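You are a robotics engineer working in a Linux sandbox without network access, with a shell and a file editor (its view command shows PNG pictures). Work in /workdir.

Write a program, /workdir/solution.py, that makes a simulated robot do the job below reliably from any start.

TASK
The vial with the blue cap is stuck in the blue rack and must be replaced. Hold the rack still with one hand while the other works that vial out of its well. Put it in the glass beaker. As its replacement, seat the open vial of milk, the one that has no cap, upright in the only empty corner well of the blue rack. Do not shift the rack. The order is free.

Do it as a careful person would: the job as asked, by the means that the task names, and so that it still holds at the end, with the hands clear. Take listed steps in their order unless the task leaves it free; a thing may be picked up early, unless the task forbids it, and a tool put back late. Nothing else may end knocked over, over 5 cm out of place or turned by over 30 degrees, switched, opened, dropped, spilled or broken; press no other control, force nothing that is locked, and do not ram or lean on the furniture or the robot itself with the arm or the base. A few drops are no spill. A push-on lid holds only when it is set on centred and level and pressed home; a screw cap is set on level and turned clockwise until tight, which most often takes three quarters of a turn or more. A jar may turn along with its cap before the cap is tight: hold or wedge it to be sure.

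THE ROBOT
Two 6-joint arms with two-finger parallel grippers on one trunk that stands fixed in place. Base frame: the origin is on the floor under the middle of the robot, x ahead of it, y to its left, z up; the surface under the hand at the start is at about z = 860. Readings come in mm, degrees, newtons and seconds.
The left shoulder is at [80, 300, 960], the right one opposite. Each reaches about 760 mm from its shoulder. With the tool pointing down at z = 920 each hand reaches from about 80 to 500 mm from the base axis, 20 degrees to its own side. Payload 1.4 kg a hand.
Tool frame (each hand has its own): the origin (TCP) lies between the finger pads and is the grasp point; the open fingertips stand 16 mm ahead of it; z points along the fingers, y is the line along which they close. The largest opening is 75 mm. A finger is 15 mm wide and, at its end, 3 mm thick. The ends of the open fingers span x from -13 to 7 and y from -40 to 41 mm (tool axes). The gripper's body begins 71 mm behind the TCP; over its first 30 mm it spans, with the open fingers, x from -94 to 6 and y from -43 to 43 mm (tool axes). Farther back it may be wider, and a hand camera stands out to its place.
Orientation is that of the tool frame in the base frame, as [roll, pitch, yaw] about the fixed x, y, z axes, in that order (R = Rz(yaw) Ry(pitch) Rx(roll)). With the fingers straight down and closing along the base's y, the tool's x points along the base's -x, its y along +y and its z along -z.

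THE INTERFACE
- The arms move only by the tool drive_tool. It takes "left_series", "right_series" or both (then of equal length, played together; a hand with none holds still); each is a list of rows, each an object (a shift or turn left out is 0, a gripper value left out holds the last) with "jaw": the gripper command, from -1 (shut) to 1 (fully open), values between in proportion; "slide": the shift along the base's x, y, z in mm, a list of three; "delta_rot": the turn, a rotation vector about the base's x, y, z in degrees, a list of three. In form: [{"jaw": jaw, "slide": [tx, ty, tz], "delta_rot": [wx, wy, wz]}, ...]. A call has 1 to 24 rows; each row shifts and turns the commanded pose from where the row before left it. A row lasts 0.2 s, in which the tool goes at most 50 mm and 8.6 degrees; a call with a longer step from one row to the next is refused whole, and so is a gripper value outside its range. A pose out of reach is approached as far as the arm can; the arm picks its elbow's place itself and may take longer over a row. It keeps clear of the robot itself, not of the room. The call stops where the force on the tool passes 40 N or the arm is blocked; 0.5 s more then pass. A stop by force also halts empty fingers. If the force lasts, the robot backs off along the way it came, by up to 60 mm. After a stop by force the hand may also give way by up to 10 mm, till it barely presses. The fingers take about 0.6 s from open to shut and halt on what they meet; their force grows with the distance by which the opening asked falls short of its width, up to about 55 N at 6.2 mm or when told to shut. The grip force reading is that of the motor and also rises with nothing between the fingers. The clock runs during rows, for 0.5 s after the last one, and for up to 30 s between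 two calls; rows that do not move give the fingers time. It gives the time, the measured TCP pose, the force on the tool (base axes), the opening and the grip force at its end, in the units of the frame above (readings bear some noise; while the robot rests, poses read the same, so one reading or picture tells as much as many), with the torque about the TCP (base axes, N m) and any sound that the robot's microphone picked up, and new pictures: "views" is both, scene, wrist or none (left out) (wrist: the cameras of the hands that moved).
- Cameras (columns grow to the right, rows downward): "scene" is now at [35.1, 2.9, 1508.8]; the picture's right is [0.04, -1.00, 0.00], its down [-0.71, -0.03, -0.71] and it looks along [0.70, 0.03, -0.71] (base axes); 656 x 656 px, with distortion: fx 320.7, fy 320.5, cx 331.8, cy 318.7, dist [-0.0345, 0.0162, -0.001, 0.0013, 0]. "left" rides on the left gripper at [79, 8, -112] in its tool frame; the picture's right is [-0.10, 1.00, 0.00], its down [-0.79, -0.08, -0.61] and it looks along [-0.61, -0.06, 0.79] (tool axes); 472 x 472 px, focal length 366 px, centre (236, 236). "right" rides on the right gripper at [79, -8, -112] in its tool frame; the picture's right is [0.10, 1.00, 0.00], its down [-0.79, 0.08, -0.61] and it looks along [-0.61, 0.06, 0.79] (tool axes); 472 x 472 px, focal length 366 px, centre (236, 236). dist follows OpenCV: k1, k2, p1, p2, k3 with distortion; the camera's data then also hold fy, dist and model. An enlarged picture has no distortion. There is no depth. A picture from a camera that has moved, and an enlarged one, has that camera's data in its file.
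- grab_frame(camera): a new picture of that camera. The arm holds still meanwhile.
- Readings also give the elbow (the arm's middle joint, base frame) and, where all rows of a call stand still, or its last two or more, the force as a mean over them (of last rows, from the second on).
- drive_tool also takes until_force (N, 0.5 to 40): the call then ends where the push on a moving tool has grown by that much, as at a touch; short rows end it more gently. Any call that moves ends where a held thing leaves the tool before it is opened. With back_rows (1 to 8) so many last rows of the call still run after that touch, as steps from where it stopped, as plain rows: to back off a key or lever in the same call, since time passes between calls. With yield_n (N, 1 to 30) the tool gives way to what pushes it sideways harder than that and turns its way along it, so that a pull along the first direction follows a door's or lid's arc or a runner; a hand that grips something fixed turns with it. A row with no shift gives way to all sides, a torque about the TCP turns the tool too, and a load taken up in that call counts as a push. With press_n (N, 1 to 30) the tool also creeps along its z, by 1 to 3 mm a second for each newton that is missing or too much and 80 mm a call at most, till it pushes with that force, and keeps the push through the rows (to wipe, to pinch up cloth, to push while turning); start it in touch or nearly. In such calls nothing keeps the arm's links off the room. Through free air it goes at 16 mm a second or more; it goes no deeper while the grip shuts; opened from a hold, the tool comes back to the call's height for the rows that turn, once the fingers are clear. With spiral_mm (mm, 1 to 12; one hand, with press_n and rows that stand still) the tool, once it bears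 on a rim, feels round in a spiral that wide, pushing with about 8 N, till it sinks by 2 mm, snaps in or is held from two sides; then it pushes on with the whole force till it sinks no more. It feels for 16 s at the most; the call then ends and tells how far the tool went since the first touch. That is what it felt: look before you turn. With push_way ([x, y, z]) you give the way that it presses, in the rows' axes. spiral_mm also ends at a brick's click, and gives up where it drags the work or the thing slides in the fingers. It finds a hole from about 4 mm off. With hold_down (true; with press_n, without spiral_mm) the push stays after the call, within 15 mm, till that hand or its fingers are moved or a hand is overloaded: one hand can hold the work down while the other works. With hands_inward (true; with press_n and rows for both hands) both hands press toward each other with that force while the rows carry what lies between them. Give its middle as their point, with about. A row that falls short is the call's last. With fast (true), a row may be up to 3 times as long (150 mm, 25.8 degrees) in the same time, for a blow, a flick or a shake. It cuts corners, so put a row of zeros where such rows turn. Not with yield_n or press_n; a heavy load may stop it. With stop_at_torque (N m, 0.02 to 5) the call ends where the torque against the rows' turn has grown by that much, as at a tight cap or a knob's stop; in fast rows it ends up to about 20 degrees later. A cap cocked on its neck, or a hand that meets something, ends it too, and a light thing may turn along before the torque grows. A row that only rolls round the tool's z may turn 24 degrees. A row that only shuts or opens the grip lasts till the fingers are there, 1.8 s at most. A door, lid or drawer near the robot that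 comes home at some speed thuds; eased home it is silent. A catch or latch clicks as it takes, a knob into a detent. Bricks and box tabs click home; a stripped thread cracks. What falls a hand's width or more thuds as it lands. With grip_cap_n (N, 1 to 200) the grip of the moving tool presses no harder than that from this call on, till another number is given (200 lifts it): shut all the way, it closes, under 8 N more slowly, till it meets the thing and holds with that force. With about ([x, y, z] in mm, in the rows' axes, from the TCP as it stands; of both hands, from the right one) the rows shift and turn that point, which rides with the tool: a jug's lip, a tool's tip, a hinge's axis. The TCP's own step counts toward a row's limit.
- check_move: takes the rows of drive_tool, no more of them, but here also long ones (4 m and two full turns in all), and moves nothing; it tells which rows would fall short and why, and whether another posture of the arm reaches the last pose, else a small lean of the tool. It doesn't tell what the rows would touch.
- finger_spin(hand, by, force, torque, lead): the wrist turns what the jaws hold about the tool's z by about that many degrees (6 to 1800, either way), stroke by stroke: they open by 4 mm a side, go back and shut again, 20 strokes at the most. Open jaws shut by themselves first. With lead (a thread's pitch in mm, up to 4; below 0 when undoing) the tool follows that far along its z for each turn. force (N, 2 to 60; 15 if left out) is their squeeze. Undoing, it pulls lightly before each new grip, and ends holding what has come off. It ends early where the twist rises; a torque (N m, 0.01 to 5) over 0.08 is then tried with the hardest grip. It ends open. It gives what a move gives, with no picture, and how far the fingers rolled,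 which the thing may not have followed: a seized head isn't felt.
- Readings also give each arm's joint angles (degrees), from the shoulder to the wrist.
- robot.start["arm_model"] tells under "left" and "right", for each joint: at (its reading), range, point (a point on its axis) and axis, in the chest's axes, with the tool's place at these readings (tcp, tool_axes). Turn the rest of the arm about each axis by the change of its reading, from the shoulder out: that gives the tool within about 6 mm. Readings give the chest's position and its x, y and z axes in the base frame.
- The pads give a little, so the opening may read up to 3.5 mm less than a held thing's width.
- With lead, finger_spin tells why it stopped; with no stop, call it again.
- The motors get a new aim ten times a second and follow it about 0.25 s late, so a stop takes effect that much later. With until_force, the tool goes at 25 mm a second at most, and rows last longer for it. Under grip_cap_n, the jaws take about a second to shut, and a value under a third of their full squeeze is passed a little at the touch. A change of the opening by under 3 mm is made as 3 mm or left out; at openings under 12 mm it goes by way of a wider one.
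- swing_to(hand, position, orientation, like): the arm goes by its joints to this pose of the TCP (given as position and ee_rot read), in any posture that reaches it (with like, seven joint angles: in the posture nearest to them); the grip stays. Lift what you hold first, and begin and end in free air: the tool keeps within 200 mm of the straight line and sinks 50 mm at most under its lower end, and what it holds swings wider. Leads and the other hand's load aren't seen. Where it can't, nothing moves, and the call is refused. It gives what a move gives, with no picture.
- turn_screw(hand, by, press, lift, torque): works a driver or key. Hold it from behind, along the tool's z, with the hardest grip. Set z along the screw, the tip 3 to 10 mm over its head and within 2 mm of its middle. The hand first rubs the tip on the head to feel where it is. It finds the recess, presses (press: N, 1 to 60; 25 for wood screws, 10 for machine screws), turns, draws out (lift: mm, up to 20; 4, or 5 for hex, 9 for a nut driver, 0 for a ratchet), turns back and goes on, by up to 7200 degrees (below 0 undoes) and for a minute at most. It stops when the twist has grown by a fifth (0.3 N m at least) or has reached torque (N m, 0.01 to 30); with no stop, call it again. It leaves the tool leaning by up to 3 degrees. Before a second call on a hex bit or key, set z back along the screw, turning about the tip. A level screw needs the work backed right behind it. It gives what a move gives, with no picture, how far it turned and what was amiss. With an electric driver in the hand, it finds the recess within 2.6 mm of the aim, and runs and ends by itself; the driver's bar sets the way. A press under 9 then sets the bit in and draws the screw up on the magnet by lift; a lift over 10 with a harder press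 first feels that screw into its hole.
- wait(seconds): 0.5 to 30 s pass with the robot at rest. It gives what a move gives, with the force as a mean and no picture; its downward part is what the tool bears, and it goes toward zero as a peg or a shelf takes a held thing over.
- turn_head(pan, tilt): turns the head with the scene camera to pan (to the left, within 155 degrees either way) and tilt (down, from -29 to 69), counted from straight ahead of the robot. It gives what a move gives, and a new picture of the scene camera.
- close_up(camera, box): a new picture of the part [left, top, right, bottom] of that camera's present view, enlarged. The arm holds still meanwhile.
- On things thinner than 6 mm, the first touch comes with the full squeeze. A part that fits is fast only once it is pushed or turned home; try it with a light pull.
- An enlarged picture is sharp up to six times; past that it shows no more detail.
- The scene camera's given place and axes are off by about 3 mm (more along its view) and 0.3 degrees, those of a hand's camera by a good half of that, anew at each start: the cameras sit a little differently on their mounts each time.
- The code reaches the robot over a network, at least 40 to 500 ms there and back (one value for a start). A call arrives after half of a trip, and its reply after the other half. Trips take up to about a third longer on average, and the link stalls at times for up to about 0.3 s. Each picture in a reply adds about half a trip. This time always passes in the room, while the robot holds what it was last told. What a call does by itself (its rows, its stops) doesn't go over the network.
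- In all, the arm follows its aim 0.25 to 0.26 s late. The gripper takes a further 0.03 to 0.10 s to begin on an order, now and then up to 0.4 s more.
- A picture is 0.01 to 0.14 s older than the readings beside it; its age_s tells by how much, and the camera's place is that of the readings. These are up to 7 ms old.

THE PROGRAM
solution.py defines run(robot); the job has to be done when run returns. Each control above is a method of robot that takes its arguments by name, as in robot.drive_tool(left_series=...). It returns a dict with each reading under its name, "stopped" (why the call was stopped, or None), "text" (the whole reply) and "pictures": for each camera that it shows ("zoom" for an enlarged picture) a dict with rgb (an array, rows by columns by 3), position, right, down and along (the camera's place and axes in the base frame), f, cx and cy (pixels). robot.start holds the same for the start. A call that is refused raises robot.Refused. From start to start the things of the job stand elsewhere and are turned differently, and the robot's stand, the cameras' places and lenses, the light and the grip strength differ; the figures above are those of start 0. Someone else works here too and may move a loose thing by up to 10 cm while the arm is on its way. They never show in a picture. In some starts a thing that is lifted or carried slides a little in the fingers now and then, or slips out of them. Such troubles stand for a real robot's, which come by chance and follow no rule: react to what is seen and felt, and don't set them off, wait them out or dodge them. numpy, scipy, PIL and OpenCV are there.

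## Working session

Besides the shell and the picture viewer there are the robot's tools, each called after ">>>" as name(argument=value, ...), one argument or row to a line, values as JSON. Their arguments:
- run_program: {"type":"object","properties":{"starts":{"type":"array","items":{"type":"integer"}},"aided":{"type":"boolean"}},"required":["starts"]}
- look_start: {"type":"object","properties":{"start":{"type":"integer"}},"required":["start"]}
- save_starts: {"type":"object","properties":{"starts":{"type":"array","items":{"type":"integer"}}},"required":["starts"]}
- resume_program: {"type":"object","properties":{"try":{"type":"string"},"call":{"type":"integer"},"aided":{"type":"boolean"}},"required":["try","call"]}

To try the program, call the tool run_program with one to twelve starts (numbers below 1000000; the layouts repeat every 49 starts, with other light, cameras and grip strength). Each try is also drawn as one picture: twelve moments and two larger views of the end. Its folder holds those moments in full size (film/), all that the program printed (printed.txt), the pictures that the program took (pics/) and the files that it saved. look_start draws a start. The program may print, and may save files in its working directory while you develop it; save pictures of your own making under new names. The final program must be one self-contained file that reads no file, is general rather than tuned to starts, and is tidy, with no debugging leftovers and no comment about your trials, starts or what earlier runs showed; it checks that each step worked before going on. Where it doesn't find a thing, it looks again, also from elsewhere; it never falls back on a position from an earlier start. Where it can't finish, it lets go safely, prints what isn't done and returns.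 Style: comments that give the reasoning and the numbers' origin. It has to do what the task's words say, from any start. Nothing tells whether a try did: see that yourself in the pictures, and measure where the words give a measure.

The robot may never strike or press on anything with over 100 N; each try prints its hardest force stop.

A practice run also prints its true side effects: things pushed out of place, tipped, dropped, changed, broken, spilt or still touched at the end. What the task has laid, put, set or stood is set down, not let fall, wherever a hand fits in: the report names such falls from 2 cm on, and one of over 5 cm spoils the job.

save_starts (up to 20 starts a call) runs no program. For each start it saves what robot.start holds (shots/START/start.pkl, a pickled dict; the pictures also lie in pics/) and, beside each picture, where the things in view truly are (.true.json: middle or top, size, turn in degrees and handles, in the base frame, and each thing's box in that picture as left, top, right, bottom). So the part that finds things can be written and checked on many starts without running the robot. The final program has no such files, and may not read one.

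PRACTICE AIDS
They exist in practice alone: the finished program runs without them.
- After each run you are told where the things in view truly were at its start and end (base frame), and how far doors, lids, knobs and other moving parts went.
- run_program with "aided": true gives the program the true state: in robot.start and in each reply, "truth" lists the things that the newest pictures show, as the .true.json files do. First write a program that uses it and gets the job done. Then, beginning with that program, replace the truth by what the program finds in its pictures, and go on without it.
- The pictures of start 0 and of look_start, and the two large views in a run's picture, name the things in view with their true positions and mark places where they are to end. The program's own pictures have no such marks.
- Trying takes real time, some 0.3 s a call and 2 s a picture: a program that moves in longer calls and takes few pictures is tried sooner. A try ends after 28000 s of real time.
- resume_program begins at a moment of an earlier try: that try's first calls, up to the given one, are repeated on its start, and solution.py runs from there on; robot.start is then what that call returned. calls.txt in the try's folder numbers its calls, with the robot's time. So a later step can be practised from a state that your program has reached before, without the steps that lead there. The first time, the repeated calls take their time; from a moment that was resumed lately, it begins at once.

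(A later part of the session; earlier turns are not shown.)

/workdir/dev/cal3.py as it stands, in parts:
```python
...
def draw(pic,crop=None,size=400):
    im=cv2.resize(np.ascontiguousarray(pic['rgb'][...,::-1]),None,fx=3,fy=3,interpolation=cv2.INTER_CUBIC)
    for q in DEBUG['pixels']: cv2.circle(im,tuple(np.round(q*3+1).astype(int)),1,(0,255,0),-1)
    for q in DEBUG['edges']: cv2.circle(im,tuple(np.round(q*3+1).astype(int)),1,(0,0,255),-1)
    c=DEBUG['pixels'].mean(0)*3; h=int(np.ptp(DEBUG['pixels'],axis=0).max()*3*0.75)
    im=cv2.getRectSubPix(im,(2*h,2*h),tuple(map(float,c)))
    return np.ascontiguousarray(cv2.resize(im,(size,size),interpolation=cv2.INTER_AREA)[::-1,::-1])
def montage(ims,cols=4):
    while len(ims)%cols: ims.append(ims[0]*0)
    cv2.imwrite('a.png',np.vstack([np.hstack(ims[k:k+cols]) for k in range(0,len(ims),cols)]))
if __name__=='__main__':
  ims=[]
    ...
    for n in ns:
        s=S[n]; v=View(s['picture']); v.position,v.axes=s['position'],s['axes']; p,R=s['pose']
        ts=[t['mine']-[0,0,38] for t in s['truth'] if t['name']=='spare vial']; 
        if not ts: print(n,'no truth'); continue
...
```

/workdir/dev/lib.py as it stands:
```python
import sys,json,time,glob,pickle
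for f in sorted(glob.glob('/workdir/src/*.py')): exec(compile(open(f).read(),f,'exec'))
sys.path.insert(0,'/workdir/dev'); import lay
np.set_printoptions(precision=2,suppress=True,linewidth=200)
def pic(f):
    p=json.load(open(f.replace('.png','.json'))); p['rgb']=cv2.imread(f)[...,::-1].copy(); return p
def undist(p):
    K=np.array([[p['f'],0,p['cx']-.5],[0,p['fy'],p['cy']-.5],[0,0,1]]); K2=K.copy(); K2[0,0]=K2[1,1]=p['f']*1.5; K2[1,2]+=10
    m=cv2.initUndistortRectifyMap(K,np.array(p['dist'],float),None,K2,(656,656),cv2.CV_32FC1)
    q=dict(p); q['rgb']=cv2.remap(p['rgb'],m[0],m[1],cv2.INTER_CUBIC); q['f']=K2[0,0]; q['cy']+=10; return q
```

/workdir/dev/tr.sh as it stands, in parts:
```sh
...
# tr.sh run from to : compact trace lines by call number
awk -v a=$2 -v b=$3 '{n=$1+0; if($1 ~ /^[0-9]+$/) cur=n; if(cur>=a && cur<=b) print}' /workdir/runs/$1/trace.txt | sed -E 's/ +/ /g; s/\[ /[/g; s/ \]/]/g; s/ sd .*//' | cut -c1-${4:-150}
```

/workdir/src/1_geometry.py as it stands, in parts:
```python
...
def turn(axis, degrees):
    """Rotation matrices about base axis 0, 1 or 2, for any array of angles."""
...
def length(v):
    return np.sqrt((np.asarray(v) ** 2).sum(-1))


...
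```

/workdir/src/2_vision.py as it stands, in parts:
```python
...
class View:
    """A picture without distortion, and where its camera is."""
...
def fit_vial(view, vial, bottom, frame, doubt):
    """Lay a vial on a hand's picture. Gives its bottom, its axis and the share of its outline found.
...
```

View /workdir/runs/018_start10/film.png

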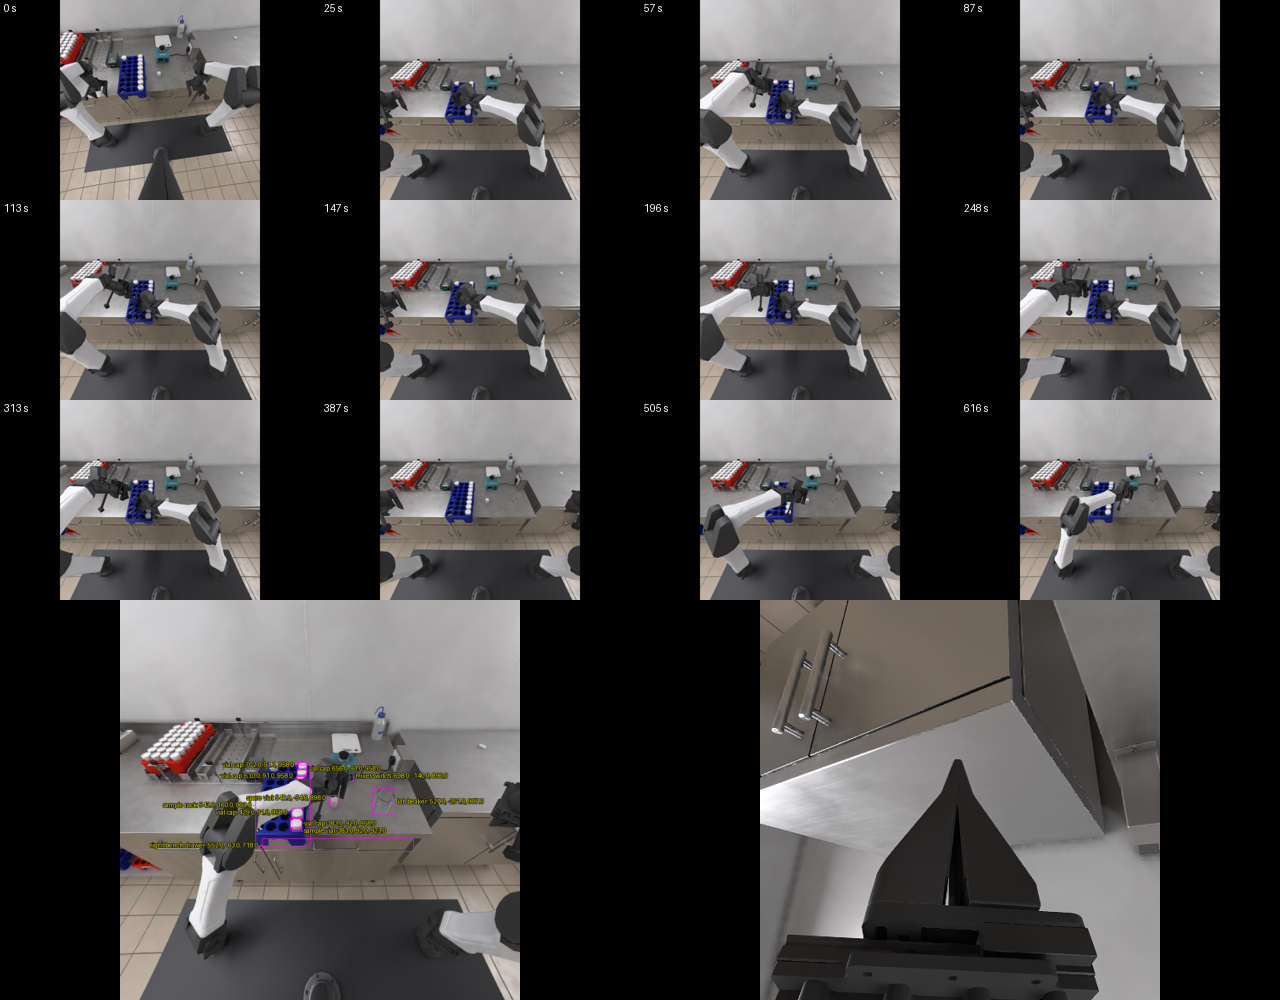

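```bash
cd /workdir; for s in 1 5 7 9 10 20; do echo "== $s"; grep -E '  fit ' runs/018_start$s/trace.txt | sed -E 's/ +/ /g; s/\[ /[/g; s/ \]/]/g; s/fit (blue|milk) \[[^]]*\]/\1/; s/moved/mv/' | awk '{k=$1; if(k!=p) printf "\n"; else printf " || "; p=k; printf "%s",$0}' | cut -c1-170 | head -24; echo; done
```

```text
== 1

 88 blue mv [1.2 -0.5 -1.9] lean [1.1 -0.9] 0.59 ERR [2.7 -3.7 0.2] tilt 1 ||  88 blue mv [1.3 -0.5 -2.] lean [1.1 -0.9] 0.60 ERR [2.8 -3.7 0.2] tilt 1
114 blue mv [2. -0.9 -0.6] lean [-0.1 0.1] 0.28 ERR [-1.4 -4. -0.6] tilt 0
122 blue mv [1.3 -0.8 -0.3] lean [-0.2 0.] 0.28 ERR [-2.3 -3.9 -0.3] tilt 0
128 blue mv [1.8 -1.1 -0.8] lean [-0. -0.] 0.30 ERR [-1.6 -4.2 -0.8] tilt 0
134 blue mv [1. -0.7 -0.3] lean [-0.2 -0.1] 0.22 ERR [-2.5 -3.9 -0.3] tilt 0
141 milk mv [2.3 -2.3 4.6] lean [-0.1 -0.1] 0.94 ERR [1.4 -6.4 4.6] tilt 0
144 milk mv [-1.1 2.8 1.] lean [0. -0.3] 0.56 ERR [0.3 -3.7 5.6] tilt 0
148 milk mv [1.7 2.4 -1.] lean [-0.2 -0.2] 0.68 ERR [1.9 -1.2 4.6] tilt 0
153 milk mv [2.7 -0.4 -1.1] lean [1.1 -0.5] 0.86 ERR [4.9 -1. 3.6] tilt 2 || 153 milk mv [2.6 -0.4 -1.1] lean [1.2 -0.6] 0.87 ERR [4.9 -1. 3.5] tilt 2
158 milk mv [-2.8 -0.2 0.6] lean [19.6 -0.2] 0.97 ERR [-0. 1.1 0.9] tilt 21 || 158 milk mv [-2.7 -0.2 0.5] lean [19.3 -0.2] 0.96 ERR [-0.1 1.1 0.9] tilt 21
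163 milk mv [0.4 -0.4 0.1] lean [0.8 0.8] 0.82 ERR [0.2 0.6 0.6] tilt 1 || 163 milk mv [3.6 -0.3 -1.4] lean [1.7 0.5] 0.63 ERR [3.9 0.4 -0.9] tilt 1
167 milk mv [3.2 0.2 -1.8] lean [0.7 0.3] 0.70 ERR [3.4 1. -0.7] tilt 0 || 167 milk mv [-0.3 0. -0.4] lean [0.7 0.6] 0.85 ERR [-0.1 1.1 0.7] tilt 0
175 milk mv [-5.5 0. 7.7] lean [4.4 0.6] 0.67 ERR [-2.9 1.2 7.4] tilt 1 || 175 milk mv [6. 0.5 -0.4] lean [-0.2 0.1] 0.55 ERR [5.5 1.4 -0.6] tilt 1

== 5

 46 blue mv [0.4 0.7 -1.1] lean [2.1 -0.1] 0.56 ERR [-3.2 1.4 1.4] tilt 1 ||  46 blue mv [0.7 0.6 -1.1] lean [2. -0.1] 0.54 ERR [-3. 1.4 1.4] tilt 1
 70 blue mv [3.9 1.4 -0.6] lean [-0. -0.7] 0.29 ERR [2.1 3.2 -0.6] tilt 0
 76 blue mv [4.1 1.4 -0.7] lean [-0.1 -0.7] 0.40 ERR [2.3 3.3 -0.7] tilt 0
 79 blue mv [1.1 0.6 -0.6] lean [-0. -0.7] 0.44 ERR [3.4 3.8 -1.3] tilt 0
 83 blue mv [0.7 -0.7 -0.4] lean [-0.1 -0.1] 0.36 ERR [4.1 3.5 -1.7] tilt 0
 91 blue mv [3.3 1.1 -0.2] lean [-0.1 -0.6] 0.34 ERR [1.4 3.1 -0.2] tilt 0
 97 blue mv [0.6 1.1 1.5] lean [-0.3 -0.6] 0.24 ERR [-1.3 3. 1.5] tilt 0
103 blue mv [2. 1.3 0.5] lean [-0.2 -0.6] 0.24 ERR [0. 3.2 0.5] tilt 0
109 blue mv [3.1 1.1 -0.6] lean [-0.1 -0.5] 0.33 ERR [1.2 3.1 -0.6] tilt 0
115 milk mv [-4.9 -1. 2.1] lean [0.1 -0.2] 0.70 ERR [-4.4 -1.4 2.1] tilt 0
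117 milk mv [0.1 -1.1 0.9] lean [-0. 0.1] 0.45 ERR [-4.4 -2.2 3.] tilt 0
121 milk mv [2.5 -0.4 -0.9] lean [-0.3 0.2] 0.61 ERR [-2.1 -2.6 2.2] tilt 0
126 milk mv [1.2 0. 1.4] lean [0.1 -0.] 0.82 ERR [-2.5 -1.5 2.9] tilt 2 || 126 milk mv [1.5 0. 1.3] lean [-0.2 0.2] 0.72 ERR [-2.5 -1.4 2.8] tilt 2
134 milk mv [-4.6 -0.9 2.4] lean [0.1 0.] 0.61 ERR [-5.2 -1.2 2.4] tilt 0
137 milk mv [0.5 -1. 0.7] lean [-0. 0.2] 0.49 ERR [-4.7 -2.2 3.1] tilt 0
141 milk mv [2.4 -0.6 -0.7] lean [-0.3 0.3] 0.56 ERR [-2.5 -2.7 2.4] tilt 0
145 milk mv [0.3 -0.3 0.5] lean [0.8 0.3] 0.81 ERR [-3. -2.2 3.2] tilt 1 || 145 milk mv [0.4 -0.3 0.6] lean [0.7 0.3] 0.81 ERR [-3. -2.2 3.2] tilt 1
149 milk mv [-1. 0. -0.1] lean [7.2 0.9] 0.98 ERR [-1.7 1.6 0.9] tilt 8 || 149 milk mv [-0.9 0. -0.] lean [6.9 0.9] 0.98 ERR [-1.8 1.6 1.] tilt 8
154 milk mv [0.3 -0.1 -0.1] lean [0.3 0.1] 0.89 ERR [-0.7 1.2 -0.2] tilt 1 || 154 milk mv [0.2 -0.1 -0.1] lean [0.3 0.1] 0.89 ERR [-0.6 1.2 -0.2] tilt 1
158 milk mv [0.2 0.1 0.3] lean [0.4 0.] 0.85 ERR [-0.4 0.8 0.6] tilt 1 || 158 milk mv [0.2 0.1 0.3] lean [0.4 0.] 0.85 ERR [-0.4 0.8 0.6] tilt 1
169 milk mv [-2.4 -0.7 8.2] lean [1.8 0.9] 0.61 ERR [-1.5 1.5 7.8] tilt 1 || 169 milk mv [-4.8 -0.3 8.3] lean [8.8 -0.8] 0.68 ERR [0.8 0.8 7.4] tilt 1

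== 7

 46 blue mv [4.8 -0.2 -1.1] lean [1.5 0.1] 0.88 ERR [7.5 5.2 -3.2] tilt 1 ||  46 blue mv [4.9 -0.2 -1.1] lean [1.5 0.1] 0.87 ERR [7.6 5.2 -3.2] tilt 1
 67 milk mv [0.6 2.6 1.1] lean [0. 0.6] 0.88 ERR [1.7 0.4 1.1] tilt 0
 69 milk mv [0.6 2.6 -1.8] lean [-0.1 0.2] 0.68 ERR [2.2 2.8 -0.6] tilt 0
 73 milk mv [-0. 0.6 0.2] lean [-0.1 0.2] 0.93 ERR [2.2 3.4 -0.4] tilt 0
 76 milk mv [-0. 1.5 -1.1] lean [0. -2.6] 0.52 ERR [0.5 2.9 -1.6] tilt 2 ||  76 milk mv [-5. -0.5 1.7] lean [2.7 0.6] 0.57 ERR [-2.7 3. 1.2] tilt 2
 80 milk mv [0.9 -0.1 -0.6] lean [4.4 0.4] 0.85 ERR [-4.7 0.5 1.4] tilt 4 ||  80 milk mv [1.1 0. -0.5] lean [3.5 0.3] 0.85 ERR [-5. 0.4 1.5] tilt 4
 85 milk mv [-0. 0.2 0.4] lean [-0.4 -0.2] 0.87 ERR [-5.5 0.2 1.1] tilt 1 ||  85 milk mv [4.5 0.6 -0.9] lean [-0.3 -0.4] 0.89 ERR [-0.9 0.4 -0.2] tilt 1
 89 milk mv [0.2 0.2 -0.1] lean [-1. -0.5] 0.88 ERR [-5.3 0.7 1.1] tilt 1 ||  89 milk mv [4.6 0.6 -1.5] lean [-0.5 -0.7] 0.83 ERR [-0.6 1. -0.2] tilt 1
100 milk mv [1.1 0.6 -0.8] lean [-1.8 -0.4] 0.90 ERR [-1.2 1. -0.] tilt 1 || 100 milk mv [0.8 0.6 -1.] lean [-0.2 -0.3] 0.89 ERR [-0.5 1. -0.2] tilt 1
113 milk mv [-6.6 -1. 1.5] lean [7.9 0.9] 0.72 ERR [-6.5 -0. 1.] tilt 15 || 113 milk mv [-7.8 -1.1 8.] lean [10.9 1.4] 0.48 ERR [-5.7 0.2 7.1] tilt 15
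117 milk mv [-1.3 0. 0.6] lean [2. 0.3] 0.81 ERR [-7.6 0.7 0.6] tilt 9 || 117 milk mv [-1.1 0.1 0.6] lean [1.4 0.2] 0.79 ERR [-7.8 0.6 0.7] tilt 9
121 milk mv [0.1 -0.2 -0.] lean [-0.7 -0.2] 0.80 ERR [-8.2 0.1 0.6] tilt 7 || 121 milk mv [0.2 -0.2 0.] lean [-1.1 -0.3] 0.81 ERR [-8.4 0.1 0.6] tilt 7
131 milk mv [13.8 1.1 -1.1] lean [-10.4 -1.6] 0.57 ERR [0.4 0.5 -0.8] tilt 10 || 131 milk mv [14.4 -0. -0.8] lean [-12. -0.] 0.63 ERR [-0.2 0.4 -0.7] tilt 10

== 9

 47 blue mv [0.4 0.1 -1.3] lean [0.9 -0.4] 0.60 ERR [4.8 5.5 5.8] tilt 0 ||  47 blue mv [-8.3 -0. -2.9] lean [7.5 -0.3] 0.38 ERR [0.5 5.5 3.9] tilt 0
 69 milk mv [2.6 -6.6 -5.1] lean [-0.1 0.] 0.89 ERR [2.6 -5.7 -5.1] tilt 0
 71 milk mv [0.9 0. 0.5] lean [-0.2 -0.3] 0.78 ERR [3.5 -5.8 -4.7] tilt 0
 75 milk mv [0.2 1.4 0.] lean [-0.1 -0.2] 0.90 ERR [3.7 -4.4 -4.7] tilt 0
 79 milk mv [-0.1 0.7 0.1] lean [2.1 -0.2] 0.93 ERR [4.3 -4.5 -4.8] tilt 2 ||  79 milk mv [-0.2 0.7 0.] lean [2.6 -0.1] 0.90 ERR [4.5 -4.5 -4.9] tilt 2
 83 milk mv [0. -0.3 1.] lean [3.4 0.3] 0.80 ERR [-0.8 -0.7 -0.1] tilt 4 ||  83 milk mv [-0.7 -0.3 1.8] lean [2.7 0.1] 0.78 ERR [-1.9 -0.8 0.7] tilt 4
 88 milk mv [-2.2 -0.3 0.9] lean [0.2 -0.1] 0.73 ERR [-3. -1.1 1.2] tilt 1 ||  88 milk mv [-11. -0.9 7.9] lean [-3.1 0.7] 0.33 ERR [-14. -1.2 8.1] tilt 1
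 91 milk mv [-2.1 -0.5 -0.7] lean [0.6 0.2] 0.82 ERR [-4.1 -1.5 -0.] tilt 1 ||  91 milk mv [-1.8 -0.4 -0.5] lean [-0.8 -0.1] 0.85 ERR [-4.6 -1.6 0.1] tilt 1
102 milk mv [0.4 0.2 0.1] lean [-3.4 -0.1] 0.83 ERR [-4.5 -0.9 0.5] tilt 2 || 102 milk mv [0.7 0.3 0.3] lean [-4.6 -0.3] 0.84 ERR [-5. -0.9 0.6] tilt 2
116 milk mv [-8.2 0.2 1.2] lean [11.4 2.5] 0.50 ERR [1.6 -0.1 -2.2] tilt 18 || 116 milk mv [-13.1 1. 4.] lean [16.7 -0.] 0.84 ERR [0.2 -1.1 -0.3] tilt 18
121 milk mv [0.6 0.3 -0.5] lean [1.1 0.1] 0.89 ERR [0.9 -0.7 -1.4] tilt 2 || 121 milk mv [0.6 0.3 -0.5] lean [1.1 0.1] 0.89 ERR [0.9 -0.7 -1.4] tilt 2
125 milk mv [-0.5 -0.4 -0.] lean [0.3 0.] 0.91 ERR [0.2 -0.2 -0.7] tilt 1 || 125 milk mv [-0.6 -0.4 -0.] lean [0.5 0.1] 0.92 ERR [0.2 -0.1 -0.7] tilt 1
135 milk mv [-0.4 0.3 3.8] lean [3.5 -0.6] 0.64 ERR [2.1 -0.8 3.1] tilt 0 || 135 milk mv [-0.7 0.4 3.8] lean [4.1 -0.7] 0.70 ERR [2.2 -0.8 3.] tilt 0

== 10

217 milk mv [-4.8 -17.2 1.9] lean [0.1 0.3] 0.42 ERR [-1.8 -17.1 1.9] tilt 0
219 milk mv [0.7 5.6 4.7] lean [-0. -0.2] 0.29 ERR [-1. -11.8 6.6] tilt 0
228 milk mv [1.8 -17.3 -0.6] lean [-0. 0.2] 0.44 ERR [4.9 -17.2 -0.6] tilt 0
230 milk mv [0.9 4.6 4.5] lean [-0. -0.2] 0.31 ERR [5.8 -12.8 3.9] tilt 0
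239 milk mv [0.5 -16.9 0.2] lean [-0. 0.2] 0.39 ERR [3. -17.1 0.2] tilt 0
245 milk mv [-1. -17.2 0.8] lean [0. 0.2] 0.43 ERR [1.7 -17.2 0.8] tilt 0
247 milk mv [1.5 5.7 4.] lean [-0. -0.1] 0.29 ERR [3.3 -11.6 4.8] tilt 0
256 milk mv [-0.2 -17.2 0.7] lean [0. 0.1] 0.39 ERR [2.5 -17.1 0.7] tilt 0
264 milk mv [3.2 -17.2 -0.9] lean [-0. 0.2] 0.41 ERR [6.1 -17.4 -0.9] tilt 0
267 milk mv [-0.4 7.2 2.] lean [-0. -0.1] 0.39 ERR [5.6 -10.4 1.1] tilt 0
276 milk mv [1.9 -17. -0.1] lean [-0. 0.1] 0.41 ERR [4.5 -17.1 -0.1] tilt 0
278 milk mv [-0.8 6.5 1.5] lean [0. -0.2] 0.42 ERR [3.9 -10.8 1.4] tilt 0
284 milk mv [-3.2 -0.4 1.6] lean [0.2 0.2] 0.42 ERR [0.8 -11. 3.] tilt 0

== 20

 47 blue mv [4.8 -0.4 -1.6] lean [1.1 -0.4] 0.71 ERR [10.3 -2.3 -3.] tilt 1 ||  47 blue mv [4.9 -0.5 -1.6] lean [1.1 -0.4] 0.72 ERR [10.3 -2.4 -3.] tilt 1
 69 milk mv [3.3 -0. 0.3] lean [-0.1 -0.2] 0.93 ERR [1.5 -0.3 0.3] tilt 0
 71 milk mv [0.7 -0.9 -0.8] lean [-0.2 -0.1] 0.82 ERR [2.1 -1.1 -0.6] tilt 0
 75 milk mv [0.7 1.1 -0.1] lean [-0.1 -0.1] 0.97 ERR [2.8 -0. -0.7] tilt 0
 79 milk mv [0.8 0.7 0.1] lean [0.7 -1.5] 0.93 ERR [3.4 0.5 -0.9] tilt 2 ||  79 milk mv [0.8 0.7 0.2] lean [0.7 -1.5] 0.93 ERR [3.4 0.5 -0.8] tilt 2
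 83 milk mv [-0.2 0.1 0.3] lean [2.8 -1.6] 0.84 ERR [-0. 0.3 -0.4] tilt 4 ||  83 milk mv [-0.2 0.1 0.3] lean [2.8 -1.6] 0.85 ERR [-0.1 0.3 -0.4] tilt 4
 88 milk mv [-5.3 -0.7 1.1] lean [2.5 0.9] 0.80 ERR [-4.2 -0.6 0.5] tilt 1 ||  88 milk mv [-5. -0.7 1.3] lean [0.9 0.8] 0.82 ERR [-4.9 -0.7 0.7] tilt 1
 93 milk mv [5.4 0.4 -1.1] lean [-2.1 -0.3] 0.92 ERR [-0.9 0.6 -1.3] tilt 1 ||  93 milk mv [5.3 0.4 -1.2] lean [-1.7 -0.3] 0.94 ERR [-0.7 0.6 -1.3] tilt 1
103 milk mv [6.1 1.2 -0.2] lean [-5.4 -1.5] 0.59 ERR [2.3 0.5 -1.8] tilt 1 || 103 milk mv [7.2 1.4 1.] lean [-10.4 -2.1] 0.61 ERR [0.1 0.3 -1.1] tilt 1
```

```bash
cd /workdir/dev; cat > fits.py <<'E'
from lib import *
from cal3 import draw,montage
def load(run):
    return [s for s in pickle.load(open(f'/workdir/runs/{run}/shots.pkl','rb')) if 'fit' in s]
def mkview(s):
    v=View(s['picture']); v.position,v.axes=s['position'],s['axes']; return v
def err(s,r):
    R=s['pose'][1]; H=turn(2,np.degrees(np.arctan2(R[1,2],R[0,2])))
    ts=[x for x in s['truth'] if x['name']=='spare vial']
    if not ts: return np.full(3,np.nan),-1,np.degrees(r[1]@H)[:2]
    t=min(ts,key=lambda x:length(x['mine']-r[0]-38*r[1])); return (r[0]+38*r[1]-t['mine'])@H,t['tilt'],np.degrees(r[1]@H)[:2]
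if __name__=='__main__':
    ims=[];raw='raw' in sys.argv
    for a in sys.argv[1:]:
        if a=='raw': continue
        if '_' in a: S={s['n']:s for s in load(a)}; run=a; continue
        s=S[int(a)]; r=fit_vial(mkview(s),*s['fit']); e=err(s,r); print(run,a,*e,r[2])
        if raw: DEBUG['edges']=DEBUG['edges'][:0]; DEBUG['pixels']=DEBUG['pixels'][::12]
        im=draw(s['picture']); cv2.putText(im,f'{run} {a}',(4,16),0,0.5,(0,255,255),1); ims.append(im)
    montage(ims)
E
python fits.py raw 018_start10 217 219 284 018_start7 76 89 121 018_start9 83 91 018_start20 88 93 018_start1 163 167 018_start5 117 154 169 018_start1 114
```

```text
018_start10 217 [ -1.78 -17.12   1.9 ] 0 [0.06 0.25] 0.42
018_start10 219 [ -1.   -11.82   6.64] 0 [-0.   -0.22] 0.29
018_start10 284 [  0.78 -10.96   2.97] 0 [0.24 0.21] 0.42
018_start7 76 [ 0.46  2.88 -1.62] 2 [ 0.02 -2.58] 0.52
018_start7 89 [-5.31  0.72  1.12] 1 [-0.96 -0.51] 0.88
018_start7 121 [-8.24  0.14  0.58] 7 [-0.68 -0.25] 0.8
018_start9 83 [-0.79 -0.66 -0.07] 4 [3.4  0.33] 0.8
018_start9 91 [-4.06 -1.53 -0.04] 1 [0.56 0.18] 0.82
018_start20 88 [-4.17 -0.63  0.47] 1 [2.5  0.91] 0.8
018_start20 93 [-0.89  0.61 -1.27] 1 [-2.07 -0.32] 0.92
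018_start1 163 [0.17 0.6  0.58] 1 [0.83 0.79] 0.82
018_start1 167 [ 3.4   1.04 -0.69] 0 [0.72 0.25] 0.7
018_start5 117 [-4.43 -2.24  3.04] 0 [-0.02  0.15] 0.45
018_start5 154 [-0.66  1.16 -0.19] 1 [0.28 0.05] 0.89
018_start5 169 [-1.47  1.45  7.84] 1 [1.83 0.86] 0.61
018_start1 114 [-1.44 -3.96 -0.61] 0 [-0.07  0.14] 0.28
```

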